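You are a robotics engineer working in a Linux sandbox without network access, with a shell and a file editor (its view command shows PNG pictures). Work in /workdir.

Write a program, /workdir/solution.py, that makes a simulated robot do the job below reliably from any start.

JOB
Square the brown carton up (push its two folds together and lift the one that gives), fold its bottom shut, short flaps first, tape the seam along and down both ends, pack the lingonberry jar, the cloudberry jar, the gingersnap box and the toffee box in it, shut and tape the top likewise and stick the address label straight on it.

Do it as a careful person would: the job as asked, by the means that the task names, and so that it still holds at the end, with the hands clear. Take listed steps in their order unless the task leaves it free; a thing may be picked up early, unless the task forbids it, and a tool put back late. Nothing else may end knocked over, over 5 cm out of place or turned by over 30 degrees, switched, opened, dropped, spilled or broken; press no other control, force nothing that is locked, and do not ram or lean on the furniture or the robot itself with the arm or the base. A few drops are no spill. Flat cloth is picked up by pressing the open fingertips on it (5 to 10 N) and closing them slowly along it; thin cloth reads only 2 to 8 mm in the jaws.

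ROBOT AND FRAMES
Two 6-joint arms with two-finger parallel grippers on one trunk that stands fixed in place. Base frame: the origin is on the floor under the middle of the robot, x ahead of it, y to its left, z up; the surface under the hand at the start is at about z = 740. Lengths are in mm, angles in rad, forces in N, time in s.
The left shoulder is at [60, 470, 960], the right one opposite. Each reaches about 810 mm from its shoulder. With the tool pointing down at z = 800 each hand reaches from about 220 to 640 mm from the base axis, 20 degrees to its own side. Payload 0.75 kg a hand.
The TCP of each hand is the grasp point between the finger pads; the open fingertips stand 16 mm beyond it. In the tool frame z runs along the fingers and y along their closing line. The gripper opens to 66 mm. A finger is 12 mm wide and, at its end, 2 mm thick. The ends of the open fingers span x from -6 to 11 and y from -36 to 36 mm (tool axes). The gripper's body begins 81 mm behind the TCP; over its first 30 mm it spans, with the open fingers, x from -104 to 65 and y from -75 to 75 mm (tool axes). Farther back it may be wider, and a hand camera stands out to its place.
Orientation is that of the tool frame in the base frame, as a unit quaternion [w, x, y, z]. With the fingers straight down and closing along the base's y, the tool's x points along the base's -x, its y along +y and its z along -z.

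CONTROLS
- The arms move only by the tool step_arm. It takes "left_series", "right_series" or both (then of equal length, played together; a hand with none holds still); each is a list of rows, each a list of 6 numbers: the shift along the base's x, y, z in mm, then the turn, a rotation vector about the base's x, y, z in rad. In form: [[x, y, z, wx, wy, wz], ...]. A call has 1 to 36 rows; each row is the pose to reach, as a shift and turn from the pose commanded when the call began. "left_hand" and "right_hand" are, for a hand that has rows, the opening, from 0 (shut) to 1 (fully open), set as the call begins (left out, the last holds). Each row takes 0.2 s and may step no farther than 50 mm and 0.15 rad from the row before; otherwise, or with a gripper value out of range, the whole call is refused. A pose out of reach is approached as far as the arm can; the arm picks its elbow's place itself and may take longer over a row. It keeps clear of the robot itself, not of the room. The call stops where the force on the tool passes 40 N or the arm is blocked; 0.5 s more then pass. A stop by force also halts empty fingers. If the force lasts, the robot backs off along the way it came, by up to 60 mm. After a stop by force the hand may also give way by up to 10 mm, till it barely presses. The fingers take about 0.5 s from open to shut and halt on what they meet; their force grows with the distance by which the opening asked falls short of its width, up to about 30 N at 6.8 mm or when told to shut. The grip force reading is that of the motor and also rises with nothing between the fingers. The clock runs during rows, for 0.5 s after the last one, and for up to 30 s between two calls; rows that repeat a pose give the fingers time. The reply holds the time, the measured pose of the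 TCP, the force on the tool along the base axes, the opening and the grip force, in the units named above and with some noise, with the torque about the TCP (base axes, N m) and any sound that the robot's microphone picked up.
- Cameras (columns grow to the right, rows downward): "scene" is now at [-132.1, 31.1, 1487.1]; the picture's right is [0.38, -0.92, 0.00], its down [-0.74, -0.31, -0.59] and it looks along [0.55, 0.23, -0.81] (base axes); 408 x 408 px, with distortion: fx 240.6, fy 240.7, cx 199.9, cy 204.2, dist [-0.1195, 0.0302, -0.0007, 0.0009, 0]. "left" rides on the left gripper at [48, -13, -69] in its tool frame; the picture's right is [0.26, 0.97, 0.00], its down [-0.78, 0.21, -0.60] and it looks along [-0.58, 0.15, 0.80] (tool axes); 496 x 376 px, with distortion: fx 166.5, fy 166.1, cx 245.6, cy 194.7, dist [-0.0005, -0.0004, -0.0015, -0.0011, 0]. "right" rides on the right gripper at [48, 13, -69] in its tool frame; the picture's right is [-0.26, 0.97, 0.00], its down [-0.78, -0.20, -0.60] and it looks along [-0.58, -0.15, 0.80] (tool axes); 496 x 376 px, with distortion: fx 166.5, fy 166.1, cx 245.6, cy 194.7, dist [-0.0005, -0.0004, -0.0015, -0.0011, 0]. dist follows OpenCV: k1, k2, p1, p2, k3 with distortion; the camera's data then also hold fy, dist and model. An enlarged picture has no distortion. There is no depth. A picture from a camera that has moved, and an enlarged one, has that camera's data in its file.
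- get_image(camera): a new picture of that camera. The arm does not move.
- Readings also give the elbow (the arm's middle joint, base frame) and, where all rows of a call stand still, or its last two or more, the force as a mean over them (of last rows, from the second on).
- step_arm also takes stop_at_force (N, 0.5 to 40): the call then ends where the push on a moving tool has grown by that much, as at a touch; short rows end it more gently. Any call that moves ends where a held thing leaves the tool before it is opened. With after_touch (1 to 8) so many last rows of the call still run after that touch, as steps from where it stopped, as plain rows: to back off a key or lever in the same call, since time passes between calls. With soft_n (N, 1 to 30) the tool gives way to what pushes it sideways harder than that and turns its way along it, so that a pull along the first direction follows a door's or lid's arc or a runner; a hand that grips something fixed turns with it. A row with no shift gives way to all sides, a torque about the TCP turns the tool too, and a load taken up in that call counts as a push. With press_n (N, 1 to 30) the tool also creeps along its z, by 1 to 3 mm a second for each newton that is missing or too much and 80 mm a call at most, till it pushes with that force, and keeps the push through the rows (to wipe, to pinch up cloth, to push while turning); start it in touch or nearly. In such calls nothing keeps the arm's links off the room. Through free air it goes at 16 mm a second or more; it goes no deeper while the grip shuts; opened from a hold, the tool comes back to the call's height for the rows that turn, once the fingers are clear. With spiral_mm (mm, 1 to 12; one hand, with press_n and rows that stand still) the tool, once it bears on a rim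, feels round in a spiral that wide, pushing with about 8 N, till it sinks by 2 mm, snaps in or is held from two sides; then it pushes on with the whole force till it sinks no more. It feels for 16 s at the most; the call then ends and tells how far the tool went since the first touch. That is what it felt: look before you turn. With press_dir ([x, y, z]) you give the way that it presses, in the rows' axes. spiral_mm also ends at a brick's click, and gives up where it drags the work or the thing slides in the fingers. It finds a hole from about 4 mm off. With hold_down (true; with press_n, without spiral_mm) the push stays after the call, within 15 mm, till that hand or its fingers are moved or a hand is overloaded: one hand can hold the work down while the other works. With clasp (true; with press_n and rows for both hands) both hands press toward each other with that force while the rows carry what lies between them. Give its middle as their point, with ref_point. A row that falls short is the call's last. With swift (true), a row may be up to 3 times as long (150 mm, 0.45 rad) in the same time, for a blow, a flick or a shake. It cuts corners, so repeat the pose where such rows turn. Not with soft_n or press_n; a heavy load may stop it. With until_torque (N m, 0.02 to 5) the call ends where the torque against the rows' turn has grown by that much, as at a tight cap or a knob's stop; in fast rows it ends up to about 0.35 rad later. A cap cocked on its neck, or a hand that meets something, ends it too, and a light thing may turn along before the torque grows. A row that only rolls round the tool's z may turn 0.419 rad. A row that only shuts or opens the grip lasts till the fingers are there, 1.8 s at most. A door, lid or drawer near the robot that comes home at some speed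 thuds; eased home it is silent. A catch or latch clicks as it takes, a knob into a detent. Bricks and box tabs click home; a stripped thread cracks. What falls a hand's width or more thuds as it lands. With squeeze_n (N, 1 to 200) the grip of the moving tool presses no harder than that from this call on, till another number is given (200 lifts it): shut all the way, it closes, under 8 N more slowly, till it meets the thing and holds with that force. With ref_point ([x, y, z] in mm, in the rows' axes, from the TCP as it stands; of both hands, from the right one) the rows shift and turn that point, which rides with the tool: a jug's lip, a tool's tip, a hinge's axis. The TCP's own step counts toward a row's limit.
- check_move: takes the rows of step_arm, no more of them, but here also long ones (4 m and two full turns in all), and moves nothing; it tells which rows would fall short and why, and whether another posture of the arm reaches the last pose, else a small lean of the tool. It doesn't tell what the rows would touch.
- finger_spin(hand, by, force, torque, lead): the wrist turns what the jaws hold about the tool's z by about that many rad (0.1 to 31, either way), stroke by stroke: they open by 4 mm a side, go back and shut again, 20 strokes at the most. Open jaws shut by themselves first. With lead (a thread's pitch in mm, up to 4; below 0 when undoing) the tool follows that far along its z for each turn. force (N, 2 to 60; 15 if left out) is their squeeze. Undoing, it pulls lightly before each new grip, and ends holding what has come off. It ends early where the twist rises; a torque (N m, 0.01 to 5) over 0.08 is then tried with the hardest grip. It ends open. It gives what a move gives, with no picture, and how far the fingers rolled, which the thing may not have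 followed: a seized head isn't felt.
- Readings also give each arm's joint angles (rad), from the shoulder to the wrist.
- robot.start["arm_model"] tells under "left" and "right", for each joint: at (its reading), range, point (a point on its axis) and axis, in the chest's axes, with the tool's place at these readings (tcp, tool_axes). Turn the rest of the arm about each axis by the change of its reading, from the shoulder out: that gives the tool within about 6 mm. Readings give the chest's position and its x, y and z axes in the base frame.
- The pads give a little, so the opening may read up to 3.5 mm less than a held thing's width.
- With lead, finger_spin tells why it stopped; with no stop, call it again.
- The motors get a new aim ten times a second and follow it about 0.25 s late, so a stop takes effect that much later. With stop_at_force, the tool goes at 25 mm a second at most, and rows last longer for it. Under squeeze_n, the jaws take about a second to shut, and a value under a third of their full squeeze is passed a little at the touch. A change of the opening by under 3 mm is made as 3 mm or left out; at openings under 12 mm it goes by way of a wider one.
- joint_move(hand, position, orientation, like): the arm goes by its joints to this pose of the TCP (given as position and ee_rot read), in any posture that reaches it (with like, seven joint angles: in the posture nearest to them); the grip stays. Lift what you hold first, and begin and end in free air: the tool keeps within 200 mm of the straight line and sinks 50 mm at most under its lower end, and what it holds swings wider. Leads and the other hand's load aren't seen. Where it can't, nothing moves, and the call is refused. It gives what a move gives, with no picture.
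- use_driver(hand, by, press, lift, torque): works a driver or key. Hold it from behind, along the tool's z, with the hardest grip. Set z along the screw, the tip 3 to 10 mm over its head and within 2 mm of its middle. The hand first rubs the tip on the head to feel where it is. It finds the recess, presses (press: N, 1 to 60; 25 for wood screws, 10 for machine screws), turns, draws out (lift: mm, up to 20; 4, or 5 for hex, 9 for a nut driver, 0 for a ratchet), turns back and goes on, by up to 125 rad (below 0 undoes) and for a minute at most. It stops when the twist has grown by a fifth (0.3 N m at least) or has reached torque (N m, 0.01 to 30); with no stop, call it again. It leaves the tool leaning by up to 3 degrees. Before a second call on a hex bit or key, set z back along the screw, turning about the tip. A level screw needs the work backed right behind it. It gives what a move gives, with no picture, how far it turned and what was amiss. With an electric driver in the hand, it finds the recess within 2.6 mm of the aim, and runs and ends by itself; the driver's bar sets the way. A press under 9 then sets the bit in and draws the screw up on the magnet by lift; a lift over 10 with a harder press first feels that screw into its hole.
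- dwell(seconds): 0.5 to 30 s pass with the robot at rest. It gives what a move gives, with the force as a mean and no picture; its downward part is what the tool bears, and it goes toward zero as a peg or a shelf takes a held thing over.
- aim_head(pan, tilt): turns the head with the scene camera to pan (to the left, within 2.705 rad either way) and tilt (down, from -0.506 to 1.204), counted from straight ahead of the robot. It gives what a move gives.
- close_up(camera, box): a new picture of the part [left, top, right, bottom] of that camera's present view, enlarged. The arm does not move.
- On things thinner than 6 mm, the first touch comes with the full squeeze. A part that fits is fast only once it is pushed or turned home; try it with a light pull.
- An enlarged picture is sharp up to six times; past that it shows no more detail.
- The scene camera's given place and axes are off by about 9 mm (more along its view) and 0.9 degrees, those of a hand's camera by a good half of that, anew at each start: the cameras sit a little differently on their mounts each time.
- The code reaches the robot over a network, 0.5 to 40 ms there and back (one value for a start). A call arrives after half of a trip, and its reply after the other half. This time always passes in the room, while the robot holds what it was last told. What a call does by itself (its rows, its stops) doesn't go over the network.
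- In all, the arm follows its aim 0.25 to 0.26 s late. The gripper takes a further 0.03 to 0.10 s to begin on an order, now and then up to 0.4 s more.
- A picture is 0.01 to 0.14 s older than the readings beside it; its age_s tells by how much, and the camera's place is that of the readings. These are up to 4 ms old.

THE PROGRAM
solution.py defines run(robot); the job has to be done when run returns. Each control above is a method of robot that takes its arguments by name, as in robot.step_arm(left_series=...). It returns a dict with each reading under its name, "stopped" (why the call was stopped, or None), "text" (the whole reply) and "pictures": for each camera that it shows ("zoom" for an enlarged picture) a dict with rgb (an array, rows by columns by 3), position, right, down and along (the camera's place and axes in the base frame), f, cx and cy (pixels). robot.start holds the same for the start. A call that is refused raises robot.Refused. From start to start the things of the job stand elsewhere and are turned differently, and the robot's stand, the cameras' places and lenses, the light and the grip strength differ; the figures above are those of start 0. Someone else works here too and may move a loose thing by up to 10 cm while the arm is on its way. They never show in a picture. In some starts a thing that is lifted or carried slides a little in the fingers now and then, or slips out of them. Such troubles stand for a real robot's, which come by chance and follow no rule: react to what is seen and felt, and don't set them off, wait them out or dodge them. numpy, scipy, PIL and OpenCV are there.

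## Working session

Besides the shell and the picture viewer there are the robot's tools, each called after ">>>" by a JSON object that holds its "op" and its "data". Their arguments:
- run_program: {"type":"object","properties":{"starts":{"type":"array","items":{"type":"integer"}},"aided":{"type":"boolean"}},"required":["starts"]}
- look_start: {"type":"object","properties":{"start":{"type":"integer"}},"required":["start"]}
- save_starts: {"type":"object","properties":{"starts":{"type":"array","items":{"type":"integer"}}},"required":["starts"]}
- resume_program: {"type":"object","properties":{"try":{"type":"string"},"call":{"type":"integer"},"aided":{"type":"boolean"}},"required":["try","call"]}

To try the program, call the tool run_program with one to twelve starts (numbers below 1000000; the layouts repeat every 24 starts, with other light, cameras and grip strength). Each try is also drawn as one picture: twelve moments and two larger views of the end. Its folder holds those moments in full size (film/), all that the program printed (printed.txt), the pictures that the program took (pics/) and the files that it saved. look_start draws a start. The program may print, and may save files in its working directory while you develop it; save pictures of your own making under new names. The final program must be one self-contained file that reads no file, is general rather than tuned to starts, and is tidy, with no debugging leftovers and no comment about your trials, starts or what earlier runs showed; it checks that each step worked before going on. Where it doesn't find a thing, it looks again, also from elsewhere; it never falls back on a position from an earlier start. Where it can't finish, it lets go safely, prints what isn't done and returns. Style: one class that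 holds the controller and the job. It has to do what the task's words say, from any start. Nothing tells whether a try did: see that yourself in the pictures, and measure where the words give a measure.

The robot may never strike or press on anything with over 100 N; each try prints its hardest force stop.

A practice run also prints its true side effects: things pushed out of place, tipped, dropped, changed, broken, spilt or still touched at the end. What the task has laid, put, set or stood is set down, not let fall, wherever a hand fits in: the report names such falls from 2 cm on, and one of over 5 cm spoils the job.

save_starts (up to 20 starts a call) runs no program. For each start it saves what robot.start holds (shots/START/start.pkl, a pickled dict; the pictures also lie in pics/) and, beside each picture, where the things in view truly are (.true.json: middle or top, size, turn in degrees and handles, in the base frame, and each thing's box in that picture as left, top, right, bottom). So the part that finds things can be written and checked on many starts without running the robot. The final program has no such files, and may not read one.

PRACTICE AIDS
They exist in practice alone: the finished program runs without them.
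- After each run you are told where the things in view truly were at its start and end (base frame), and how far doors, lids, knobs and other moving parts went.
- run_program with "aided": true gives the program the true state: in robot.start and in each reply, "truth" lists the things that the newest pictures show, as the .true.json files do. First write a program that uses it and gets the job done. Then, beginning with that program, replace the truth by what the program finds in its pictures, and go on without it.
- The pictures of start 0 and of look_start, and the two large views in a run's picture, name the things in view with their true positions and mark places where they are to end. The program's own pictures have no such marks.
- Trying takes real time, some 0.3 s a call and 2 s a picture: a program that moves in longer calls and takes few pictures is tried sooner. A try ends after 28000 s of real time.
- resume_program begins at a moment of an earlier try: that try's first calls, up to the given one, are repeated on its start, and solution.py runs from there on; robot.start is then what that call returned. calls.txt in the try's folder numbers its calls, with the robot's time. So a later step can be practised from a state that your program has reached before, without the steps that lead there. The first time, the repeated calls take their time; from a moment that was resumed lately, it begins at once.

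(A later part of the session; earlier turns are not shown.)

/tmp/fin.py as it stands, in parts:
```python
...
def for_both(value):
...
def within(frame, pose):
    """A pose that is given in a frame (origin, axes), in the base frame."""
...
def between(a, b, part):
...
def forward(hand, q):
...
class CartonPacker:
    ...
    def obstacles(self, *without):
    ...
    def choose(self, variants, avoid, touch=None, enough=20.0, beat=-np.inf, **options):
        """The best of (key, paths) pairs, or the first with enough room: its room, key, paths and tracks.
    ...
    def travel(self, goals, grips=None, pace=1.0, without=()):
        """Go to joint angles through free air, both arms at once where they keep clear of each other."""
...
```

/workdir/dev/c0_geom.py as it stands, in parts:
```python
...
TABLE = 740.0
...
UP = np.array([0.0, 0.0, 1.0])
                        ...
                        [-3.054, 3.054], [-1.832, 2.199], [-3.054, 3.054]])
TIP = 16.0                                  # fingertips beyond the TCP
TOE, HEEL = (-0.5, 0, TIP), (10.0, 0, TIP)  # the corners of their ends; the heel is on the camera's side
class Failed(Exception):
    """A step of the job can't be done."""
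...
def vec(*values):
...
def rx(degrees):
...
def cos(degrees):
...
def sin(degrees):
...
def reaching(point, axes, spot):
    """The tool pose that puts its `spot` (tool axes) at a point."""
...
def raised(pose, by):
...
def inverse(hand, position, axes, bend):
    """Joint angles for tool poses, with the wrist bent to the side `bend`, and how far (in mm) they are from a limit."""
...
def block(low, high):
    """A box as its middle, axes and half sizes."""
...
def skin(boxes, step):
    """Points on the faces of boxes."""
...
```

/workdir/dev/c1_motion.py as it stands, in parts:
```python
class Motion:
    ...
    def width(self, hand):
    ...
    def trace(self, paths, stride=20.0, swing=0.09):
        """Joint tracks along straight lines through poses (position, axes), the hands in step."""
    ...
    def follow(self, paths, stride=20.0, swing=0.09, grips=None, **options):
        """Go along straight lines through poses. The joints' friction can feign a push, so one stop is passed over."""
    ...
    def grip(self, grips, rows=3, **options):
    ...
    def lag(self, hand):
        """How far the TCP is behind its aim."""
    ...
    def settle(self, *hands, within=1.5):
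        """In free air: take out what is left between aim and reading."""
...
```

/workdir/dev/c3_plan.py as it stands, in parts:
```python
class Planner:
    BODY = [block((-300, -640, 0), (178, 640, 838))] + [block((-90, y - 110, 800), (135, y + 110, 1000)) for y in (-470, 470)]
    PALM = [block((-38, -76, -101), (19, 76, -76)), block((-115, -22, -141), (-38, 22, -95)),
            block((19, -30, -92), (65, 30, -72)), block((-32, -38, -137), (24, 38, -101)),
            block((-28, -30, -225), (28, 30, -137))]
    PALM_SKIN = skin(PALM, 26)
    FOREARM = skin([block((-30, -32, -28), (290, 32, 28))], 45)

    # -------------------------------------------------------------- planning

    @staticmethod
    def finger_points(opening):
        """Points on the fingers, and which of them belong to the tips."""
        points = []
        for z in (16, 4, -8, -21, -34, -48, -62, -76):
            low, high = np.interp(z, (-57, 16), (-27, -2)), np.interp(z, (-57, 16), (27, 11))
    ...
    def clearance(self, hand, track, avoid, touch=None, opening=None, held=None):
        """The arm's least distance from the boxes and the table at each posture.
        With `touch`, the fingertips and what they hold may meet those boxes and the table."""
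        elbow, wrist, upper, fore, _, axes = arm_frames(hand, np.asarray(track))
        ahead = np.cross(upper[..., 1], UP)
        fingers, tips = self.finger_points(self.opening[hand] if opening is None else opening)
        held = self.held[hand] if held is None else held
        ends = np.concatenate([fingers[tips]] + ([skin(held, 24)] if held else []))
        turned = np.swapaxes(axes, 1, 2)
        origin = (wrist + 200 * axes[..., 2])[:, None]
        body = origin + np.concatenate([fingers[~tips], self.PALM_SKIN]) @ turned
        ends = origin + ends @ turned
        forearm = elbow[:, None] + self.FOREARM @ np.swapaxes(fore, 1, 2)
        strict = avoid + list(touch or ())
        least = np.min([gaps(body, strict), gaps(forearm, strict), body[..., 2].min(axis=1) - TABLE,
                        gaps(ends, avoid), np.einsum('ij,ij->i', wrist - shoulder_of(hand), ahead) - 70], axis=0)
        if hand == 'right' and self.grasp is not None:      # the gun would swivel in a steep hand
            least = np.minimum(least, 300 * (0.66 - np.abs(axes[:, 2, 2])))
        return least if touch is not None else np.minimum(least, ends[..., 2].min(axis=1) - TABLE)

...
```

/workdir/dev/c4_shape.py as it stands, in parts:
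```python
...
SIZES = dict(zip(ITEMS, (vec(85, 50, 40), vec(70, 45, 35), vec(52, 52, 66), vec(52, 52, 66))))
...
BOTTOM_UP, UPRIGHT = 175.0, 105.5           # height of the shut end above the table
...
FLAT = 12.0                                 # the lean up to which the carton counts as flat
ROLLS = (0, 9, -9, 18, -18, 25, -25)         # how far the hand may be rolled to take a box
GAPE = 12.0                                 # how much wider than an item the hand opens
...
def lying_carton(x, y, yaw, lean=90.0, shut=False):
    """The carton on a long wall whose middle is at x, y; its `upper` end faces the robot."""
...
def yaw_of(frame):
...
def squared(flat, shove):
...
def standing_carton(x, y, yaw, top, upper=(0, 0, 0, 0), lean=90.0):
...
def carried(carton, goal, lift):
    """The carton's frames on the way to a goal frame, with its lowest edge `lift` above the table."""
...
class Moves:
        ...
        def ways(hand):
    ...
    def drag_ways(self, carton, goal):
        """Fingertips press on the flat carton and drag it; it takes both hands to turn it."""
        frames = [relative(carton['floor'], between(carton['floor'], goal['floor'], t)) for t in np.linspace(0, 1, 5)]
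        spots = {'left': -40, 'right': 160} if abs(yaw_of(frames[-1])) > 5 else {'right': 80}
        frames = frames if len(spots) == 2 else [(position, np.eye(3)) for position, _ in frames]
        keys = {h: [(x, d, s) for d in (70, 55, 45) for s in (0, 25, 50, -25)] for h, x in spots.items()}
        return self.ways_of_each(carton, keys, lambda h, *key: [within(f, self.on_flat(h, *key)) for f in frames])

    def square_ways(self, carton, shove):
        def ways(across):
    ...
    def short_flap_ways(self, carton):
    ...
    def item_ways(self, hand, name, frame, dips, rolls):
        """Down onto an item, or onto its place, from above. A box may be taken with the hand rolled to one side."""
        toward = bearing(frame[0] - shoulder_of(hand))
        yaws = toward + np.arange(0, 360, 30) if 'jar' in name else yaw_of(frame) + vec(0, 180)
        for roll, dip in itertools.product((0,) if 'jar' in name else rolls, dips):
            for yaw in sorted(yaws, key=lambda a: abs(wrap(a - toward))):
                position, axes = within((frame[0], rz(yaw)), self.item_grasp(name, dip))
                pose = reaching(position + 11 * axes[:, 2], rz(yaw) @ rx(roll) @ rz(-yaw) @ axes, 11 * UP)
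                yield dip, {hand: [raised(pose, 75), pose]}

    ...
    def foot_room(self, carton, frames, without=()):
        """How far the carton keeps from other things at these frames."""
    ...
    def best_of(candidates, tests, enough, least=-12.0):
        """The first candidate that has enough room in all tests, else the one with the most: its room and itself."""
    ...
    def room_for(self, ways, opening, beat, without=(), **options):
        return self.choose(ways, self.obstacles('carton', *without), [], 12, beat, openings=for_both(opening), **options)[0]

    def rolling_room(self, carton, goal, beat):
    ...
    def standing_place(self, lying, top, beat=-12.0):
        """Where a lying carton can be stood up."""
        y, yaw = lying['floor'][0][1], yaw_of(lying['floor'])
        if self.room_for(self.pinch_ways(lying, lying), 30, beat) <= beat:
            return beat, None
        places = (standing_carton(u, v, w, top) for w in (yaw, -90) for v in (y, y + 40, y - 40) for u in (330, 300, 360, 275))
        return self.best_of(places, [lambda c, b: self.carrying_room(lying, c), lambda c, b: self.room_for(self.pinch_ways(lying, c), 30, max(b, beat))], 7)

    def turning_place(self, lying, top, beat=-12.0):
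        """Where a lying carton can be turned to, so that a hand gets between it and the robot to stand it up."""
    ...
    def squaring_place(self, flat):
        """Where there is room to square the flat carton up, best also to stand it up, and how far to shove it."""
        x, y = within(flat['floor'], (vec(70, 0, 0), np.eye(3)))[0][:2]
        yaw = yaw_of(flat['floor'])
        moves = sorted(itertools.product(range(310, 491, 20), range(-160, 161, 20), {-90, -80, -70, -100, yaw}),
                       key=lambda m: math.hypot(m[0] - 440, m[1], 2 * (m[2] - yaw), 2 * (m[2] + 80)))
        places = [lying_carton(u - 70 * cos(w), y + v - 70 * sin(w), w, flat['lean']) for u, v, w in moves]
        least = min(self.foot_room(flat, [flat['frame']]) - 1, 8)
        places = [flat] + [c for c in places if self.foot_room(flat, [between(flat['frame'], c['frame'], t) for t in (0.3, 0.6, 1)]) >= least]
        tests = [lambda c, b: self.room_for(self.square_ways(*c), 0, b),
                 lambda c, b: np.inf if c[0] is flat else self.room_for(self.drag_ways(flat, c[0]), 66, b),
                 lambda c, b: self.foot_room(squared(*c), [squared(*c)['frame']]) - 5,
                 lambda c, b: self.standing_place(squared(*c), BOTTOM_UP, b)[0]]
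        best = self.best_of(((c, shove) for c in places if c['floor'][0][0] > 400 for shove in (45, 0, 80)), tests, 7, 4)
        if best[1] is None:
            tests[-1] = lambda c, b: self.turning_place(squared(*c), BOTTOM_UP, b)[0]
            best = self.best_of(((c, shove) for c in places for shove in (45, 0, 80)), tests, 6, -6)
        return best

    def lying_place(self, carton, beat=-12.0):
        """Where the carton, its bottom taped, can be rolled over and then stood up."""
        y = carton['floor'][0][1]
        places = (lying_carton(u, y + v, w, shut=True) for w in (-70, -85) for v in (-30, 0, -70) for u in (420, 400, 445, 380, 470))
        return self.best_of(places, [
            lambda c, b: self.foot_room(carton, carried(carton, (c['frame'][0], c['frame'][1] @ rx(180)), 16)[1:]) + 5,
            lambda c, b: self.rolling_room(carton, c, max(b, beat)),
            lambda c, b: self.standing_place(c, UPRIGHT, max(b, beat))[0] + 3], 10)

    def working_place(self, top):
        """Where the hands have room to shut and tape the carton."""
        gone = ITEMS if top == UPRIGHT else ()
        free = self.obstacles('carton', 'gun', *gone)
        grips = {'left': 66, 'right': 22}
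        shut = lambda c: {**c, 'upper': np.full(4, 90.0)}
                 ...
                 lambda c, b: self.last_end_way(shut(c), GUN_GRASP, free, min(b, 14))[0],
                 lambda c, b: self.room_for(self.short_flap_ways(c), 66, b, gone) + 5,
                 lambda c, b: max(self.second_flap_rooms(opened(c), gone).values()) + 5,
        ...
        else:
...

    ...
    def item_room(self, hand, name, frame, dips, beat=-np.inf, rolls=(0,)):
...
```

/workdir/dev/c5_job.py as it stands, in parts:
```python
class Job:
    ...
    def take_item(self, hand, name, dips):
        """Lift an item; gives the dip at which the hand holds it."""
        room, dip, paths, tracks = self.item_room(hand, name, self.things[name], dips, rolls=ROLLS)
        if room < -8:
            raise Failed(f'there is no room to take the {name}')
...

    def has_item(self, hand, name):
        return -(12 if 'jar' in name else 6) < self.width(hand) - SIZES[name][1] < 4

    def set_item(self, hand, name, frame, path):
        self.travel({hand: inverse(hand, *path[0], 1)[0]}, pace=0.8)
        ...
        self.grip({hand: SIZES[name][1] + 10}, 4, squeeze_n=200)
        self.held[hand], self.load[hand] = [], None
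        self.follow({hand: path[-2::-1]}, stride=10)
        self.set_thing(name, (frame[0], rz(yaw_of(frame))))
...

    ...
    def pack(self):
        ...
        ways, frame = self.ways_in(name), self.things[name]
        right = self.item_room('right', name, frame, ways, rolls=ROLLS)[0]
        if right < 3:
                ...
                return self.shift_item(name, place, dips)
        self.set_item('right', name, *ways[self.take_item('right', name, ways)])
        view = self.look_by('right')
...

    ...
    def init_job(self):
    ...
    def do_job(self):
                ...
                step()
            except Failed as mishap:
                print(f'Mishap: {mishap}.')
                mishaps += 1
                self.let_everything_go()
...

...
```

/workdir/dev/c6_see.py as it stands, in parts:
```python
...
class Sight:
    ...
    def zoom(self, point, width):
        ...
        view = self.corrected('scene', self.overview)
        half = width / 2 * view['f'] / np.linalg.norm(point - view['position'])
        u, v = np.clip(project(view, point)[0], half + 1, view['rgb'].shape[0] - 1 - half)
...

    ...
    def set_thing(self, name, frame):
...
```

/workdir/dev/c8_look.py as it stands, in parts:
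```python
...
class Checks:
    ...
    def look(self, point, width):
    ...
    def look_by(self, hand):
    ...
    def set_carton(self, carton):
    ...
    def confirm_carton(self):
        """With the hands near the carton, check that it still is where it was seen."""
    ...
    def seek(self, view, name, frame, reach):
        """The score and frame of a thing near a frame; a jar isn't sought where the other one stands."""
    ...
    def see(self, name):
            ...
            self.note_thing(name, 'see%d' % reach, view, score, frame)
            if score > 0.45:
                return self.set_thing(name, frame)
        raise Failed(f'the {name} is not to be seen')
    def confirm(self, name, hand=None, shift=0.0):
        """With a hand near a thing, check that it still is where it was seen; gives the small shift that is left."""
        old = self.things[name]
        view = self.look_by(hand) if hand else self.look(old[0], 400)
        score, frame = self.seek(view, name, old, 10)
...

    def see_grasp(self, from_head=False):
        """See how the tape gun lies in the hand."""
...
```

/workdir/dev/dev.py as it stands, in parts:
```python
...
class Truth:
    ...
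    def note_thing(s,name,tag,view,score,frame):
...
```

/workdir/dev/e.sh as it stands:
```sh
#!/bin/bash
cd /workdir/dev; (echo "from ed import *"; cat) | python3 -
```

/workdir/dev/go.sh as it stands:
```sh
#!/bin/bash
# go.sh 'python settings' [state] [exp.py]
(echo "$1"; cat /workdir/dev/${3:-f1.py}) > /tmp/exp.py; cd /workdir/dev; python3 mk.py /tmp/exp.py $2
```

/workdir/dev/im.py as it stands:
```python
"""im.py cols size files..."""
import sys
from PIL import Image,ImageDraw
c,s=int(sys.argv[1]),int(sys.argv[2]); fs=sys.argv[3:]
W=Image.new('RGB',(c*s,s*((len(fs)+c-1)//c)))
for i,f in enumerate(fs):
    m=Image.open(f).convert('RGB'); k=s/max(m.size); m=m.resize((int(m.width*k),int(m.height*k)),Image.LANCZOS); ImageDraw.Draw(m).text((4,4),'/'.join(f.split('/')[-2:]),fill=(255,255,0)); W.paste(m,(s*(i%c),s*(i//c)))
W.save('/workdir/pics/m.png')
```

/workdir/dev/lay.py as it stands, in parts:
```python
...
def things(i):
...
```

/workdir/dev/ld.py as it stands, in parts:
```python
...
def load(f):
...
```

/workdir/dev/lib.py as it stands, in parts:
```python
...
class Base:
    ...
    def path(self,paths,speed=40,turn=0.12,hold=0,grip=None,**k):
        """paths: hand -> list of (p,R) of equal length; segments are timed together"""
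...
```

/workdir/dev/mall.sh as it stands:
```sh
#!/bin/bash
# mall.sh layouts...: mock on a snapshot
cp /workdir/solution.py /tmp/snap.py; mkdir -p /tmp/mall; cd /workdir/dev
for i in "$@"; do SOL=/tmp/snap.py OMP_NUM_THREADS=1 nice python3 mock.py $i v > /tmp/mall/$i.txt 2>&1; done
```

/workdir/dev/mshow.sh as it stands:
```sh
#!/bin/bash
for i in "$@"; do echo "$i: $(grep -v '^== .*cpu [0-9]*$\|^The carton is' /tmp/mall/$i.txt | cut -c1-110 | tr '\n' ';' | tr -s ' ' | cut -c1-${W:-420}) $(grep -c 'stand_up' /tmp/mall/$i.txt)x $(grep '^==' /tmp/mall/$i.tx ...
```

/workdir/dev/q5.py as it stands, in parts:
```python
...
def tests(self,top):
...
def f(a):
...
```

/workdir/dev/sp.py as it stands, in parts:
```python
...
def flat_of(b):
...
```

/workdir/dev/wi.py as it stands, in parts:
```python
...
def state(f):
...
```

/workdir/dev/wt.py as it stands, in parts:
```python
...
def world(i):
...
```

View /workdir/pics/m.png

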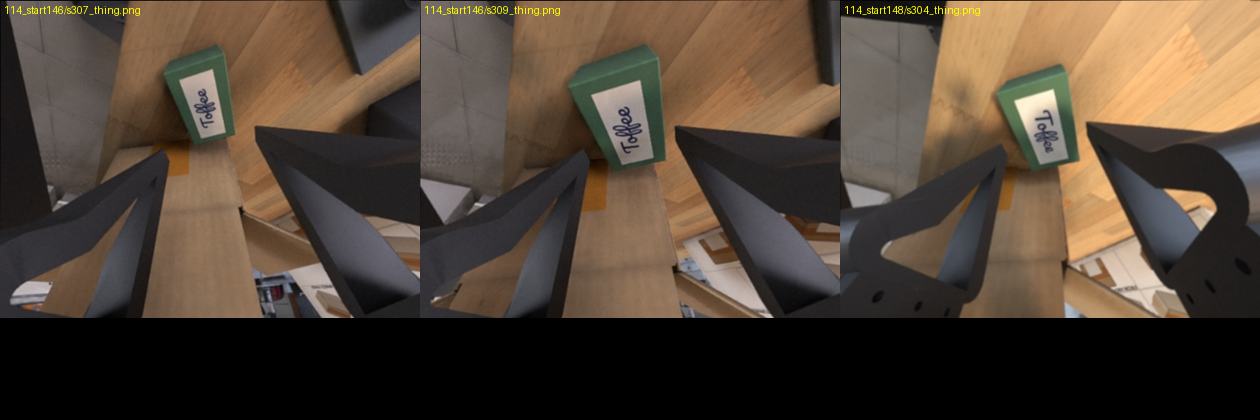

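```bash
cd /workdir/dev; grep -n "^def gaps" -A22 c0_geom.py; grep -n "^def skin" -A12 c0_geom.py; ./mshow.sh 3 7 11 13 15 16 17 1 2 4 5 6 8 9 10 12| cut -c1-330
```

```text
221:def gaps(points, boxes, far=60.0):
222-    """For each set of points its least distance from the boxes, below zero inside them."""
223-    least = np.full(len(points), far)
224-    low, high = points.min(axis=1), points.max(axis=1)
225-    for middle, axes, half in boxes:
226-        extent = np.abs(axes) @ half + far
227-        near = ((low < middle + extent) & (high > middle - extent)).all(axis=1)
228-        if near.any():
229-            d = np.abs((points[near] - middle) @ axes) - half
230-            outside = np.maximum(d, 0)
231-            distance = np.sqrt(np.einsum('ijk,ijk->ij', outside, outside))
232-            distance += np.minimum(np.maximum(np.maximum(d[..., 0], d[..., 1]), d[..., 2]), 0)
233-            least[near] = np.minimum(least[near], distance.min(axis=1))
234-    return least
235-
236-
237-def project(view, points):
238-    p = np.atleast_2d(points) - view['position']
239-    depth = np.maximum(p @ view['along'], 1e-3)
240-    x, y = p @ view['right'] / depth, p @ view['down'] / depth
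241-    if 'dist' in view:
242-        k1, k2, p1, p2, k3 = view['dist']
243-        r2 = np.minimum(x * x + y * y, 4.0)
212:def skin(boxes, step):
213-    """Points on the faces of boxes."""
214-    points = []
215-    for middle, axes, half in boxes:
216-        grid = np.stack(np.meshgrid(*[np.linspace(-1, 1, 2 + int(2 * h / step)) for h in half]), -1).reshape(-1, 3)
217-        points.append(middle + (grid[np.abs(grid).max(axis=1) > 0.999] * half) @ axes.T)
218-    return np.concatenate(points)
219-
220-
221-def gaps(points, boxes, far=60.0):
222-    """For each set of points its least distance from the boxes, below zero inside them."""
223-    least = np.full(len(points), far)
224-    low, high = points.min(axis=1), points.max(axis=1)
3: == 1 drag 0s cpu 70 plan 70; pick square the carton up 5 {'left': (25, 66, 38), 'right': (25, 62, 0)}; pick carry the carton 7 2; pick turn the carton -4 {'left': (48, 0, -20), 'right': (42, -20, -20)}; pick carry the carton 5 1; mock ok, 936 s; 5x cpu 86
7: Traceback (most recent call last):; File "/tmp/snap.py", line 1984, in do_job; step(); ~~~~^^; File "/tmp/snap.py", line 1589, in stand_up; _, paths, starts = self.pick('carry the carton', self.pinch_ways(before, goal), 30); ~~~~~~~~~^^^^^^^^^^^^^^^^^^^^^^^^^^^^^^^^^^^^^^^^^^^^^^^^^^^^^^^; File "/tmp/snap.py", line 2611, in p
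11: Traceback (most recent call last):; File "/tmp/snap.py", line 1979, in do_job; step = self.next_step(); File "/tmp/snap.py", line 2616, in next_step; t=time.process_time(); f=super().next_step(); s.dump('at%03d'%s.n); ~~~~~~~~~~~~~~~~~^^; File "/tmp/snap.py", line 1941, in next_step; if lean < FLAT and self.astray(self.squar
13: Traceback (most recent call last):; File "/tmp/snap.py", line 1984, in do_job; step(); ~~~~^^; File "/tmp/snap.py", line 1589, in stand_up; _, paths, starts = self.pick('carry the carton', self.pinch_ways(before, goal), 30); ~~~~~~~~~^^^^^^^^^^^^^^^^^^^^^^^^^^^^^^^^^^^^^^^^^^^^^^^^^^^^^^^; File "/tmp/snap.py", line 2611, in 
15: == 1 drag 0s cpu 97 plan 97; pick square the carton up 5 {'left': (25, 66, 38), 'right': (25, 62, 0)}; pick carry the carton 8 1; pick carry the carton 9 6; mock ok, 904 s; 4x cpu 110
16: Traceback (most recent call last):; File "/tmp/snap.py", line 1979, in do_job; step = self.next_step(); File "/tmp/snap.py", line 2616, in next_step; t=time.process_time(); f=super().next_step(); s.dump('at%03d'%s.n); ~~~~~~~~~~~~~~~~~^^; File "/tmp/snap.py", line 1941, in next_step; if lean < FLAT and self.astray(self.squar
17: == 1 drag 0s cpu 27 plan 27; pick turn the carton 8 {'left': (42, 20, 0), 'right': (48, 20, -20)}; pick carry the carton 8 1; pick carry the carton 9 6; mock ok, 923 s; 4x cpu 44
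1:  mock ok, 926 s; 3x cpu 16
2: == 1 drag 0s cpu 17 plan 16; pick carry the carton 8 6; mock ok, 928 s; 3x cpu 33
4: == 1 drag 0s cpu 13 plan 12; pick clasp the carton 6 {'left': (0, 56), 'right': (70, 33)}; mock ok, 929 s; 2x cpu 35
5:  pick carry the carton 9 6; pick carry the carton 9 6; mock ok, 939 s; 4x cpu 14
6:  pick square the carton up 9 {'left': (0, 66, 20), 'right': (0, 62, 38)}; pick carry the carton 9 6; mock ok, 897 s; 4x cpu 14
8:  pick carry the carton 8 6; pick take the tape gun 7 (6, 0); pick put the tape gun back 7 (6, 0); pick carry the carton 9 6; pick take the tape gun 7 (6, 0); pick put the tape gun back 7 (6, 0); mock ok, 956 s; 4x cpu 17
9:  pick square the carton up 8 {'left': (25, 66, 38), 'right': (25, 62, 0)}; pick carry the carton 7 2; pick carry the carton 9 6; mock ok, 920 s; 3x cpu 20
10: == 1 drag 0s cpu 9 plan 9; pick square the carton up 8 {'left': (0, 62, 20), 'right': (0, 62, 0)}; pick carry the carton 7 1; pick fold a long flap 6 ('left', 1, 0, 40); pick carry the carton 9 6; mock ok, 875 s; 3x cpu 26
12: == 1 drag 0s cpu 14 plan 13; pick clasp the carton 7 {'left': (0, 56), 'right': (55, 33)}; pick carry the carton 9 6; pick fold the short flaps 7 {'left': (0,), 'right': (-22,)}; mock ok, 972 s; 3x cpu 34
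```

```bash
cd /workdir/dev; ./e.sh <<'EOF'
sub('c0_geom.py', '''def gaps(points, boxes, far=60.0):''', '''def rims(boxes):
    """Points on the edges of those boxes that are thin sheets, as the carton's panels are."""
    sheets = [box for box in boxes if box[2][1] < 2]
    if not sheets:
        return np.zeros((0, 3))
    middles, axes, halves = map(np.array, zip(*sheets))
    return (middles[:, None] + RIM * halves[:, None] @ np.swapaxes(axes, 1, 2)).reshape(-1, 3)


def gaps(points, boxes, far=60.0):''')
sub('c0_geom.py', '''TIP = 16.0 ''', '''RIM = np.array([(x / 5, 0, z / 2) for x in range(-5, 6) for z in range(-2, 3) if abs(x) == 5 or abs(z) == 2])
TIP = 16.0 ''')
sub('c3_plan.py', '''        if hand == 'right' and self.grasp is not None:      # the gun''', '''        edges = rims(avoid)                                 # a sheet may pass between the points on the arm
        edges = edges[edges[:, 2] > TABLE + 50]
        if len(edges):
            least = np.min([least, gaps((edges - origin) @ axes, self.PALM), gaps((edges - elbow[:, None]) @ fore, self.FOREARM)], axis=0)
        if hand == 'right' and self.grasp is not None:      # the gun''')
sub('c3_plan.py', '''    PALM_SKIN = skin(PALM, 26)
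    FOREARM = skin([block((-30, -32, -28), (290, 32, 28))], 45)
''', '''    FOREARM = [block((-30, -32, -28), (290, 32, 28))]
    PALM_SKIN, FOREARM_SKIN = skin(PALM, 26), skin(FOREARM, 45)
''')
sub('c3_plan.py', "elbow[:, None] + self.FOREARM @", "elbow[:, None] + self.FOREARM_SKIN @")
EOF
python3 cd1.py | grep aim | cut -c1-24,125-; python3 wi.py $(ls ../runs/108_start140/at[34]*.pkl | head -11 | tail -7) | cut -c1-250; tail -3 /tmp/mall/7.txt /tmp/mall/13.txt /tmp/mall/11.txt /tmp/mall/16.txt | cut -c1-150; grep -h "pick\|^==" /tmp/mall/7.txt /tmp/mall/13.txt | cut -c1-120
```

```text
114_start146 308 aim tip.]
114_start146 310 aim tip15.]
114_start148 303 aim tip [-3.]
114_start148 305 aim tip [-17.]
114_start145 296 aim tip [-12.]
108_start140/at365.pkl gingersnap box [ 362.3 -141.6] -53 [-67.   1. -58.  -0.] [(78, 6, array([-55.,  17.,  36.]), 90), (85, 6, array([-55.,   7.,  36.]), 90), (70, -3, array([-58.,  18.,  36.]), 90), (62, -4, array([-55.,  18.,  37.]), 90)]
108_start140/at381.pkl cloudberry jar [ 362.4 -141.7] -53 [-67.   1. -57.  -0.] [(78, -4, array([-0., 32., 38.]), 90), (85, -3, array([-0., 32., 38.]), 90), (70, -5, array([-0., 32., 38.]), 90), (62, -7, array([-0., 32., 38.]), 90)]
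108_start140/at397.pkl cloudberry jar [ 362.4 -141.7] -53 [-67.   1. -57.  -0.] [(78, -4, array([-0., 32., 38.]), 90), (85, -3, array([-0., 32., 38.]), 90), (70, -5, array([-0., 32., 38.]), 90), (62, -7, array([-0., 32., 38.]), 90)]
108_start140/at416.pkl lingonberry jar [ 362.3 -141.7] -53 [-67.   1. -57.  -0.] [(78, -3, array([  0., -32.,  38.]), 90), (85, -3, array([  0., -32.,  38.]), 90), (70, -3, array([  0., -32.,  38.]), 90), (62, -3, array([  0., -32.,  38.]), 90)]
108_start140/at433.pkl lingonberry jar [ 362.3 -141.7] -53 [-67.   1. -57.  -0.] [(78, -3, array([  0., -32.,  38.]), 90), (85, -3, array([  0., -32.,  38.]), 90), (70, -3, array([  0., -32.,  38.]), 90), (62, -3, array([  0., -32.,  38.]), 90)]
    _, paths, starts = self.pick('carry the carton', self.pinch_ways(before, goal), 30)
  File "/tmp/snap.py", line 2611, in pick
    try: return super().pick(what,ways,grips,touch,without,**options)
  File "/tmp/snap.py", line 1414, in pick
== 1 drag 0s cpu 33 plan 32
   pick drag the carton 6 {'left': (-40, 45, 25), 'right': (160, 70, 0)}
== 14 square_up 25s cpu 33
   pick square the carton up 6 {'left': (0, 66, 38), 'right': (0, 62, 0)}
== 45 stand_up 75s cpu 33
== 50 stand_up 91s cpu 37
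   pick carry the carton 7 0
== 62 fold_short_flaps 123s cpu 37
== 70 fold_long_flaps 147s cpu 37
== 83 tape 181s cpu 38
== 146 roll_over 341s cpu 40
== 171 stand_up 387s cpu 42
   pick carry the carton -9 6
    _, paths, starts = self.pick('carry the carton', self.pinch_ways(before, goal), 30)
  File "/tmp/snap.py", line 2611, in pick
    try: return super().pick(what,ways,grips,touch,without,**options)
  File "/tmp/snap.py", line 1414, in pick
   pick drag the carton 6 {'left': (-40, 45, 0), 'right': (160, 70, 0)}
== 14 square_up 23s cpu 31
   pick square the carton up 1 {'left': (0, 66, 38), 'right': (0, 62, 0)}
== 45 stand_up 73s cpu 31
   pick turn the carton 3 {'left': (48, 20, -20), 'right': (42, 20, -20)}
== 50 stand_up 89s cpu 37
== 62 stand_up 120s cpu 37
== 70 fold_short_flaps 138s cpu 37
== 78 fold_long_flaps 163s cpu 37
   pick fold a long flap 7 ('left', 1, 0, 50)
== 91 tape 197s cpu 38
== 154 roll_over 356s cpu 41
== 179 stand_up 403s cpu 42
   pick carry the carton -9 6Traceback (most recent call last):
  File "/workdir/dev/wi.py", line 6, in <module>
    b=state(f); name=b.unpacked()[0]; c=b.carton
                     ~~~~~~~~~~~~^^^
IndexError: list index out of range
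tail: option used in invalid context -- 3
```

```bash
cd /workdir/dev; cat top2.py | cut -c1-160 | head -20; cat > lp.py <<'EOF'
from wt import *
import time
for i in map(int,sys.argv[1:]):
    b=world(i); b.init_job(); t=time.time()
    for place in ((360,-140,-50),(340,-140,-50)):
        c=standing_carton(*place,BOTTOM_UP,[90]*4); b.set_carton(c); out=[]
        for w in(-45,-55,-65,-75,-85):
          for v in(-30,0,-70,30):
            for u in(360,380,400,420,445,470):
                g=lying_carton(u,place[1]+v,w,shut=True)
                r1=b.foot_room(c,carried(c,(g['frame'][0],g['frame'][1]@rx(180)),16)[1:])+5
                if r1<0: continue
                r2=b.rolling_room(c,g,-3)
                if r2<=-3: continue
                r3=b.standing_place(g,UPRIGHT,-12)[0]
                out.append((round(min(r1,r2,r3+3)),w,v,u,round(r1),round(r2),round(r3)))
        print(i,place,sorted(out)[::-1][:7],'%.0fs'%(time.time()-t),flush=True)
EOF
python3 lp.py 7 13; python3 top2.py 7 11 13 16 >/dev/null
```

```text
from sp import *
ims=[]
for i in map(int,sys.argv[1:]):
    b=world(i); b.init_job(); flat=flat_of(b); (r,(c,shove)),(wr,w)=pickle.load(open('/tmp/sp%d.pkl'%i,'rb')); sq=squared(c,shove)
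    im=np.full((330,440,3),255,np.uint8); px=lambda p:(int((560-p[1])/2.6),int((900-p[0])/2.6))
    def draw(boxes,col):
        for bx in boxes:
            P=skin([bx],900); cv2.polylines(im,[cv2.convexHull(np.array([px(p) for p in P]))],True,col)
    for n,v in b.world.items(): draw(v,(0,0,0))
    draw(b.BODY,(128,128,128)); draw(carton_boxes(flat),(200,200,255)); draw(carton_boxes(sq),(0,0,255)); draw(carton_boxes(w),(0,160,0))
    cv2.putText(im,str(i),(5,20),0,.7,(0,0,0)); ims.append(im)
while len(ims)%3: ims.append(ims[0]*0)
cv2.imwrite('/workdir/pics/m.png',np.vstack([np.hstack(ims[k:k+3]) for k in range(0,len(ims),3)]))
7 (360, -140, -50) [(13, -75, 0, 470, 13, 13, 13), (13, -75, 0, 445, 13, 13, 10), (12, -85, 0, 470, 13, 12, 19), (12, -85, -30, 420, 13, 13, 9), (11, -75, 0, 420, 13, 11, 17), (11, -75, -30, 470, 13, 11, 9), (11, -85, 0, 445, 11, 13, 18)] 19s
7 (340, -140, -50) [(13, -75, 0, 470, 13, 13, 13), (13, -75, 0, 445, 13, 13, 10), (12, -85, 0, 470, 13, 12, 19), (12, -85, -30, 420, 13, 13, 9), (11, -75, 0, 420, 13, 11, 17), (11, -75, -30, 470, 13, 11, 9), (11, -85, 0, 445, 11, 13, 18)] 37s
13 (360, -140, -50) [(12, -85, -30, 420, 13, 13, 9), (11, -75, -30, 470, 13, 11, 8), (10, -85, -30, 445, 13, 10, 16), (9, -75, -30, 445, 13, 13, 6), (7, -85, -70, 470, 13, 7, 18), (5, -75, -70, 445, 13, 6, 2), (3, -75, -30, 420, 13, 13, 0)] 11s
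13 (340, -140, -50) [(6, -75, -30, 470, 6, 11, 8), (6, -75, -30, 445, 6, 13, 6), (6, -85, -30, 445, 6, 10, 16), (6, -85, -30, 420, 6, 13, 9), (6, -85, -70, 470, 6, 7, 18), (5, -75, -70, 445, 6, 6, 2), (3, -75, -30, 420, 6, 13, 0)] 22s
```

View /workdir/pics/m.png

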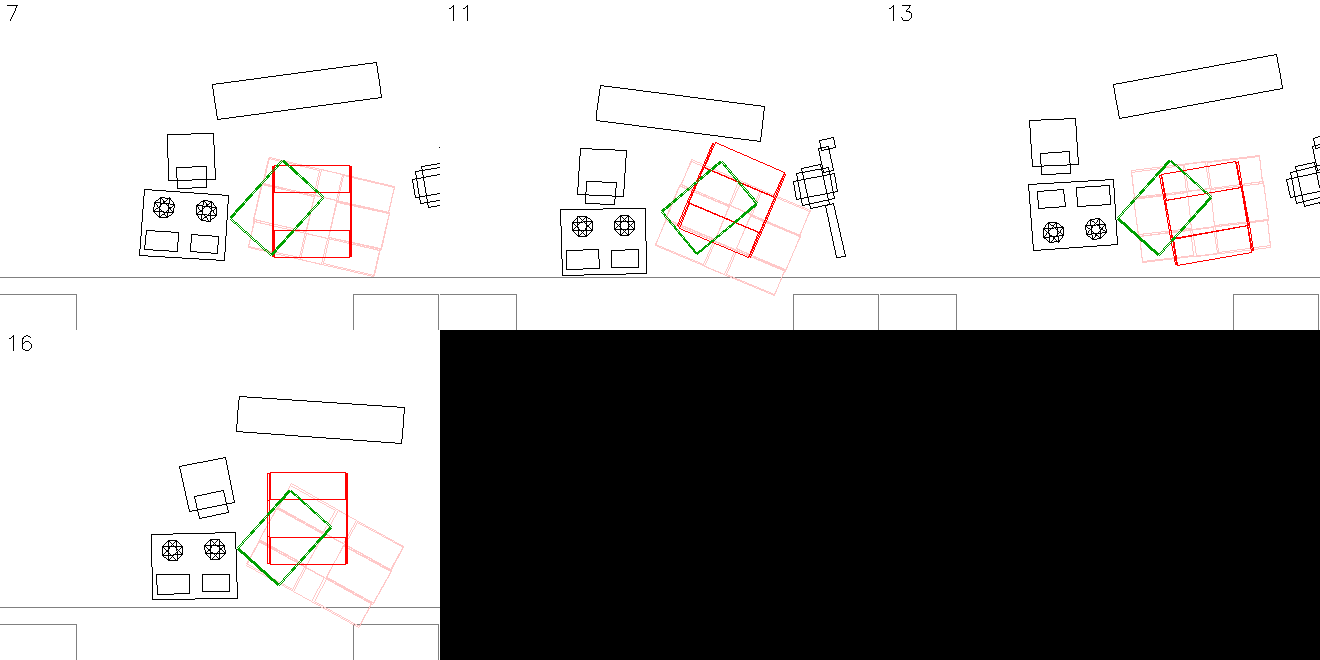

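```bash
cd /workdir/dev; ./e.sh <<'EOF'
sub('c4_shape.py', '''        return self.choose(ways, self.obstacles('carton', *without), [], 12, beat, openings=for_both(opening), **options)[0]
''', '''        room, _, paths, _ = self.choose(ways, self.obstacles('carton', *without), [], 12, beat, openings=for_both(opening), **options)
        return room if paths else -np.inf
''')
sub('c4_shape.py', '''30, beat) <= beat:
            return beat, None''', '''30, beat) < beat:
            return -np.inf, None''')
sub('c4_shape.py', "self.standing_place(c, UPRIGHT, max(b, beat))[0] + 3]", "self.standing_place(c, UPRIGHT, max(b, beat) - 3)[0] + 3]")
sub('c4_shape.py', "self.room_for(self.short_flap_ways(c), 66, b, gone) + 5", "self.room_for(self.short_flap_ways(c), 66, b - 5, gone) + 5")
EOF
pkill -f mall.sh; pkill -f mock.py; cat > sq.py <<'EOF'
from sp import *
for i in map(int,sys.argv[1:]):
    b=world(i); b.init_job(); flat=flat_of(b); b.set_carton(flat); t=time.time(); self=b
    x, y = within(flat['floor'], (vec(70, 0, 0), np.eye(3)))[0][:2]; yaw = yaw_of(flat['floor'])
    print(i,'flat mid',round(x),round(y),round(yaw),'gun',b.gun[0][:2])
    moves = list(itertools.product(range(330, 491, 40), range(-120, 121, 40), {-90, -80, -70, -100, round(yaw)}))
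    least = min(self.foot_room(flat, [flat['frame']]) - 1, 8); out=[]
    for u,v,w in moves:
        c=lying_carton(u - 70 * cos(w), y + v - 70 * sin(w), w, 2)
        if self.foot_room(flat, [between(flat['frame'], c['frame'], t) for t in (0.3, 0.6, 1)]) < least: continue
        r=[(b.room_for(b.square_ways(c,s),0,-6),s) for s in(45,0,80)]
        if max(r)[0]<-6: continue
        d=b.room_for(b.drag_ways(flat,c),66,-12); s=max(r)[1]
        out.append((round(max(r)[0]),max(-99,round(max(d,-99))),(u,v,w,s),round(max(-99,b.standing_place(squared(c,s),BOTTOM_UP)[0])),round(max(-99,b.turning_place(squared(c,s),BOTTOM_UP)[0]))))
    for o in sorted(out,key=lambda o:-min(o[0],max(o[3:])))[:9]: print('  sq %d drag %d'%o[:2],o[2],'stand %d turn %d'%o[3:])
    print('%.0fs'%(time.time()-t))
EOF
(OMP_NUM_THREADS=1 python3 sq.py 11 > /tmp/a11.txt 2>&1 &) ; OMP_NUM_THREADS=1 python3 sq.py 16; sleep 5; cat /tmp/a11.txt
```

```text
16 flat mid 313 -285 -119 gun [ 370. -685.]
  sq 6 drag -99 (410, 0, -70, 45) stand -12 turn 4
  sq 4 drag -99 (410, 0, -80, 45) stand -99 turn 0
  sq 0 drag -5 (370, 40, -70, 80) stand -99 turn -1
  sq 6 drag -99 (370, 0, -80, 45) stand -99 turn -2
  sq 6 drag -99 (370, 0, -70, 45) stand -99 turn -2
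  sq -1 drag -5 (370, 40, -80, 80) stand -99 turn -2
  sq -2 drag -99 (490, 40, -80, 45) stand 14 turn -10
  sq -1 drag -99 (410, 0, -90, 45) stand -99 turn -3
  sq -3 drag -11 (410, 120, -80, 0) stand -1 turn -10
93s
11 flat mid 308 -201 -113 gun [ 378. -433.]
  sq 1 drag 5 (450, 0, -70, 80) stand 1 turn 1
  sq -1 drag -6 (490, -40, -70, 45) stand 12 turn 4
  sq -3 drag -5 (490, 0, -80, 80) stand 15 turn 4
  sq -3 drag -6 (490, 0, -70, 80) stand 14 turn -2
  sq -4 drag 9 (410, 0, -70, 80) stand -12 turn 4
  sq -4 drag 18 (450, 0, -113, 80) stand 9 turn -12
  sq -5 drag 8 (450, 0, -80, 80) stand 9 turn -1
  sq 4 drag 18 (410, -40, -113, 45) stand -8 turn -12
  sq 3 drag -99 (330, -120, -90, 0) stand -99 turn -12
80s
```

```bash
cd /workdir/dev; ./e.sh <<'EOF'
sub('c4_shape.py', '''            tests[-1] = lambda c, b: self.turning_place(squared(*c), BOTTOM_UP, b)[0]
            best = self.best_of(((c, shove) for c in places for shove in (45, 0, 80)), tests, 6, -6)''', '''            tests[-1] = lambda c, b: max(place(squared(*c), BOTTOM_UP, b)[0] for place in (self.standing_place, self.turning_place))
            best = self.best_of(((c, shove) for c in places for shove in (45, 0, 80)), tests, 6, -8)''')
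sub('c4_shape.py', '''        spots = {'left': -40, 'right': 160} if abs(yaw_of(frames[-1])) > 5 else {'right': 80}''', '''        spots = {'left': (-40, -80), 'right': (160, 110)} if abs(yaw_of(frames[-1])) > 5 else {'right': (80,)}''')
sub('c4_shape.py', '''keys = {h: [(x, d, s) for d in (70, 55, 45) for s in (0, 25, 50, -25)] for h, x in spots.items()}''', '''keys = {h: list(itertools.product(own, (70, 55, 45), (0, 25, 50, -25))) for h, own in spots.items()}''')
EOF
./go.sh 'MISHAPS=0'; (nohup ./mall.sh 11 7 0 3 1 2 4 5 6 8 9 10 >/dev/null 2>&1 &); sleep 1; (nohup ./mall.sh 16 13 15 17 12 14 18 19 20 21 22 23 >/dev/null 2>&1 &); sed -n '/^== 339/,$p' ../runs/114_start144/log.txt | cut -c1-140 | grep -v "see15 \(gun\|label\|lin\|gin\)"; python3 im.py 4 330 ../runs/114_start144/s357_thing.png ../runs/114_start144/s36[0-9]_*.png
```

```text
== 339 pack 644s cpu 56
340    see15 toffee 0.54 [208. 339.] [-0. -1.  0.] 0 tilt 0
341    see15 cloudb 0.90 [295. 328.] [ 0. -1.  0.]  tilt 0
343    confirm cloudb 0.72 [293. 328.] [-1. -1.  0.]  tilt 0
345    confirm cloudb 0.68 [293. 328.] [-2. -0.  0.]  tilt 0
355    set cloudb left [-279.  128.   33.] -70 tilt 0
== 356 pack 669s cpu 57
357    see15 toffee 0.54 [209. 339.] [ 0. -1.  0.] 0 tilt 0
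359    confirm toffee 0.59 [209. 339.] [ 0. -1.  0.] 0 tilt 0
361    confirm toffee 0.54 [209. 341.] [0. 1. 0.] 0 tilt 0
Mishap: the hand has not got the toffee box.
372 690s carton 450 0.52 [ 360. -144.] -53 lean 91 [-68.   1. -57.  -1.] | err [1. 3.] 0 tilt 90 lean 91 [-64.  -1. -60.   0.]
375    see15 toffee 0.50 [206. 338.] [-0. -1.  0.] -1 tilt 0
377    see15 cloudb 0.90 [293. 155.] [ 1. -1.  0.]  tilt 0
== 378 pack 690s cpu 59
379    see15 toffee 0.48 [206. 338.] [-1. -1.  0.] -1 tilt 0
381    confirm toffee 0.56 [206. 339.] [-0.  0.  0.] 0 tilt 0
383    confirm toffee 0.54 [207. 340.] [0. 1. 0.] 0 tilt 0
Mishap: the hand has not got the toffee box.
394 713s carton 450 0.52 [ 360. -144.] -53 lean 91 [-68.   1. -57.  -1.] | err [1. 3.] -0 tilt 90 lean 91 [-64.  -1. -60.   0.]
397    see15 toffee 0.45 [204. 338.] [-1. -1.  0.] 0 tilt 0
399    see15 cloudb 0.89 [293. 155.] [ 1. -1.  0.]  tilt 0
== 400 pack 713s cpu 61
401    see15 toffee 0.45 [204. 338.] [-1. -1.  0.] 0 tilt 0
403    see150 toffee 0.44 [204. 338.] [-1. -1.  0.] 0 tilt 0
REFUSED close_up -3 is not a number from 0 to 408
EXC Refused('-3 is not a number from 0 to 408') [('enlarged', 482), ('call', 2537), ('call', 298), ('call', 67), ('_answer', 53)]
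```

View /workdir/pics/m.png

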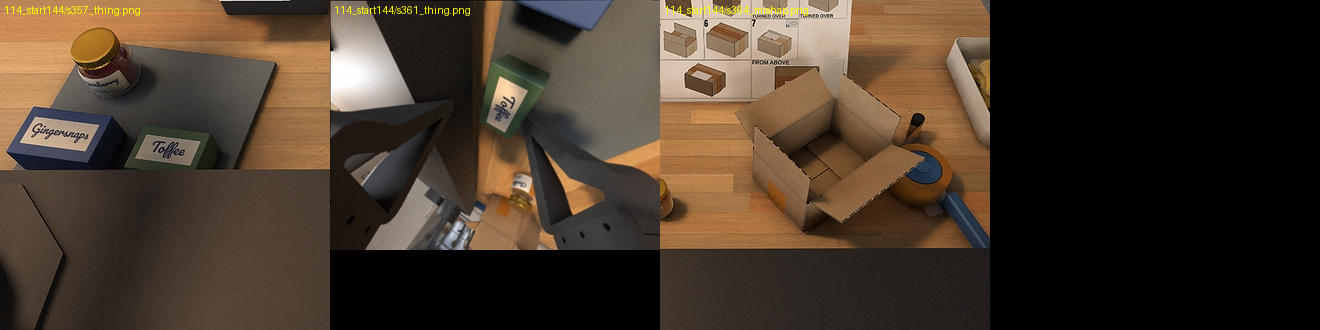

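```bash
cd /workdir/dev; python3 - <<'EOF'
from wi import *
b=state('../runs/114_start144/at356.pkl'); T={t['n']:t for t in pickle.load(open('../runs/114_start144/trace.pkl','rb'))}; f=b.things['toffee box']
print(T[362]['left'].keys())
for k in (360,362,363,365,382,384,385):
    if k in T:
        t=T[k]['left']; p,R=forward('left',t['q']); w=t['w']
        print(k,'w',w,'tips',[((p+R@vec(4.7,s*w/2,16)-f[0])@f[1]).round() for s in(1,-1)],'z',(R[:,2]@f[1]*100).round(),'lag',forward('left',t['aim'])[0]-p,t.get('F'))
EOF
sed -n 363,364p ../runs/114_start144/calls.txt | cut -c1-200
```

```text
dict_keys(['q', 'aim', 'read', 'slack', 'trim', 'err', 'moved', 'F', 'T', 'w'])
360 w 65.9 tips [array([  2., -26.,  17.]), array([ 2., 34., 44.])] z [-26.  40. -88.] lag [ 1.9 -0.9 -0.3] [ 2.4 -2.2  5.7]
362 w 64.9 tips [array([  3., -27., -16.]), array([ 3., 32., 11.])] z [-26.  40. -88.] lag [ 0.4 -0.2 -3.2] [-2.3  2.3 18.2]
363 w 53.8 tips [array([  3., -22., -16.]), array([ 3., 27.,  6.])] z [-26.  40. -88.] lag [-0.2 -0.3 -1. ] [-4.   2.   9.5]
365 w 63.0 tips [array([  3., -23., -16.]), array([ 3., 34., 11.])] z [-26.  41. -87.] lag [ 3.  -0.1 -2.6] [-1.1  3.4 25.4]
382 w 65.7 tips [array([  2., -25.,  18.]), array([ 1., 34., 45.])] z [-27.  40. -88.] lag [-0.6 -0.8 -1.3] [ 2.7 -1.4  4.7]
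384 w 64.9 tips [array([  4., -26., -16.]), array([ 2., 33., 11.])] z [-27.  39. -88.] lag [-0.8 -1.  -3.1] [ 3.   1.7 16.3]
385 w 53.5 tips [array([  3., -19., -16.]), array([ 2., 29.,  7.])] z [-27.  40. -88.] lag [ 0.4 -0.9 -1.1] [ 5.4 -0.1  9.5]
363 678.4 s close_up
364 679.8 s step_arm
```

```bash
cd /workdir/dev; ./e.sh <<'EOF'
sub('c6_see.py', "half = width / 2 * view['f'] / np.linalg.norm(point - view['position'])", "half = min(200, width / 2 * view['f'] / np.linalg.norm(point - view['position']))")
sub('c8_look.py', "            if score > 0.45:\n                return self.set_thing(name, frame)", "            if score > (0.38 if reach == 15 and np.linalg.norm(frame[0] - old[0]) < 8 else 0.45):\n                return self.set_thing(name, frame)")
between('c8_look.py', "        old = self.things[name]\n        view = self.look_by(hand) if hand", "    def see_grasp", '''        old, score = self.things[name], 0.0
        if hand:
            view = self.look_by(hand)
            score, frame = self.seek(view, name, old, 10)
            self.note_thing(name, 'confirm', view, score, frame)
            if score > 0.4:
                return frame[0] - old[0]
        view = self.look(old[0], 400)
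        there, elsewhere = (self.seek(view, name, old, reach)[0] for reach in (10, 120))
        if max(score, there) < 0.28 or elsewhere > max(0.4, there + 0.1):
            raise Failed(f'the {name} is no longer where it was seen')
        return shift

''')
sub('c4_shape.py', "pose = reaching(position + 11 * axes[:, 2], rz", "pose = reaching(position + 11 * axes[:, 2] + abs(roll) / 12 * UP, rz")
sub('c4_shape.py', "# how far the hand may be rolled to take a box", "# how far the left hand may be rolled to take a box")
sub('c5_job.py', "dips, rolls=ROLLS)\n        if room < -8:", "dips, rolls=ROLLS if hand == 'left' else (0,))\n        if room < -8:")
sub('c5_job.py', "self.item_room('right', name, frame, ways, rolls=ROLLS)[0]", "self.item_room('right', name, frame, ways)[0]")
sub('c5_job.py', "return -(12 if 'jar' in name else 6) < self.width(hand) - SIZES[name][1] < 4", '''"""A jar is held by its lid, and a box may be held aslant."""
        least, most = (-12, 4) if 'jar' in name else (-6, 13)
        return least < self.width(hand) - SIZES[name][1] < most''')
between('c5_job.py', "    def set_item(self", "        self.held[hand], self.load[hand] = [], None\n        self.follow({hand: path[-2::-1]}", '''    def set_item(self, hand, name, frame, path, packing=False):
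        self.travel({hand: inverse(hand, *path[0], 1)[0]}, pace=0.8)
        if packing:
            self.confirm_carton()
        if not self.has_item(hand, name):
            raise Failed(f'the {name} has slipped out')
        self.follow({hand: path[1:-1] + [raised(path[-1], 12)]}, stride=12)
        if packing and self.lag(hand)[2] < -12 and self.tries['pack', name] < 5:
            self.follow({hand: path[-2::-1]}, stride=10)
            raise Failed(f'the {name} does not go down into the carton')
        self.settle(hand)
        self.follow({hand: path[-1:]}, stride=4)
        self.grip({hand: min(66, max(SIZES[name][1], self.width(hand)) + 10)}, 4, squeeze_n=200)
''')
sub('c5_job.py', "*ways[self.take_item('right', name, ways)])", "*ways[self.take_item('right', name, ways)], packing=True)")
sub('c5_job.py', "            except Failed as mishap:\n                print(f'Mishap", "            except (Failed, self.robot.Refused) as mishap:\n                print(f'Mishap")
sub('c5_job.py', "        except Failed as mishap:\n            print(f'Giving up: {mishap}.')\n            with contextlib.suppress(Failed):", "        except (Failed, self.robot.Refused) as mishap:\n            print(f'Giving up: {mishap}.')\n            with contextlib.suppress(Failed, self.robot.Refused):")
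EOF
python3 - <<'EOF'
import pickle,re
from c0_geom import *
for run in('108_start140','108_start123'):
    T={t['n']:t for t in pickle.load(open(f'/workdir/runs/{run}/trace.pkl','rb'))}
    for l in open(f'/workdir/runs/{run}/log.txt'):
        if re.search(r'set \w+ right',l):
            n=int(l.split()[0]); print(l.strip()[:60],[round((forward('right',T[k]['right']['aim'])[0]-forward('right',T[k]['right']['q'])[0])[2]) for k in range(n-7,n) if k in T])
EOF
./mshow.sh 11 7 0 3 16 13 15 17 | cut -c1-330
```

```text
322    set toffee right [ 54. -27.  25.] 93 tilt 0 [2, 0, 0, 0, 0, 1, -1]
379    set ginger right [-56.   7.  27.] 91 tilt 0 [2, 2, 1, 0, 0, 2, -1]
414    set cloudb right [-1. 36. 37.] -1 tilt 0 [5, 5, 2, 0, -7, -3, 2]
449    set lingon right [ -4. -31.  36.] -13 tilt 0 [3, 1, 2, 1, -7, -1, 1]
430    set toffee right [ 58. -20.  25.] -91 tilt 0 [0, 2, 0, 0, 1, 1, 1]
465    set ginger right [-60.   8.  27.] 92 tilt 0 [2, 2, 0, 1, -3, -3, 0]
503    set cloudb right [ 3. 36. 38.] 186 tilt 5 [4, 1, 2, 1, -7, -7, 1]
536    set lingon right [ -2. -34.  36.] 2 tilt 0 [2, 0, 1, 3, -4, -4, 1]
11:  0x 
7: Traceback (most recent call last):; File "/tmp/snap.py", line 1984, in do_job; step(); ~~~~^^; File "/tmp/snap.py", line 1589, in stand_up; _, paths, starts = self.pick('carry the carton', self.pinch_ways(before, goal), 30); ~~~~~~~~~^^^^^^^^^^^^^^^^^^^^^^^^^^^^^^^^^^^^^^^^^^^^^^^^^^^^^^^; File "/tmp/snap.py", line 2611, in p
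0: == 1 drag 0s cpu 56 plan 55; pick square the carton up 5 {'left': (25, 62, 0), 'right': (25, 62, 0)}; pick take the tape gun 8 (12, 12); pick put the tape gun back 8 (12, 12); pick clasp the carton 7 {'left': (0, 56), 'right': (70, 33)}; pick take the tape gun 8 (12, 12); pick put the tape gun back 8 (12, 12); mock ok, 970 s;
3: == 1 drag 0s cpu 70 plan 70; pick square the carton up 5 {'left': (25, 66, 38), 'right': (25, 62, 0)}; pick carry the carton 7 2; pick turn the carton -4 {'left': (48, 0, -20), 'right': (42, -20, -20)}; pick carry the carton 5 1; mock ok, 936 s; 5x cpu 86
16:  0x 
13: Traceback (most recent call last):; File "/tmp/snap.py", line 1984, in do_job; step(); ~~~~^^; File "/tmp/snap.py", line 1589, in stand_up; _, paths, starts = self.pick('carry the carton', self.pinch_ways(before, goal), 30); ~~~~~~~~~^^^^^^^^^^^^^^^^^^^^^^^^^^^^^^^^^^^^^^^^^^^^^^^^^^^^^^^; File "/tmp/snap.py", line 2611, in 
15: == 1 drag 0s cpu 97 plan 97; pick square the carton up 5 {'left': (25, 66, 38), 'right': (25, 62, 0)}; pick carry the carton 8 1; pick carry the carton 9 6; mock ok, 904 s; 4x cpu 110
17: == 1 drag 0s cpu 27 plan 27; pick turn the carton 8 {'left': (42, 20, 0), 'right': (48, 20, -20)}; pick carry the carton 8 1; pick carry the carton 9 6; mock ok, 923 s; 4x cpu 44
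```

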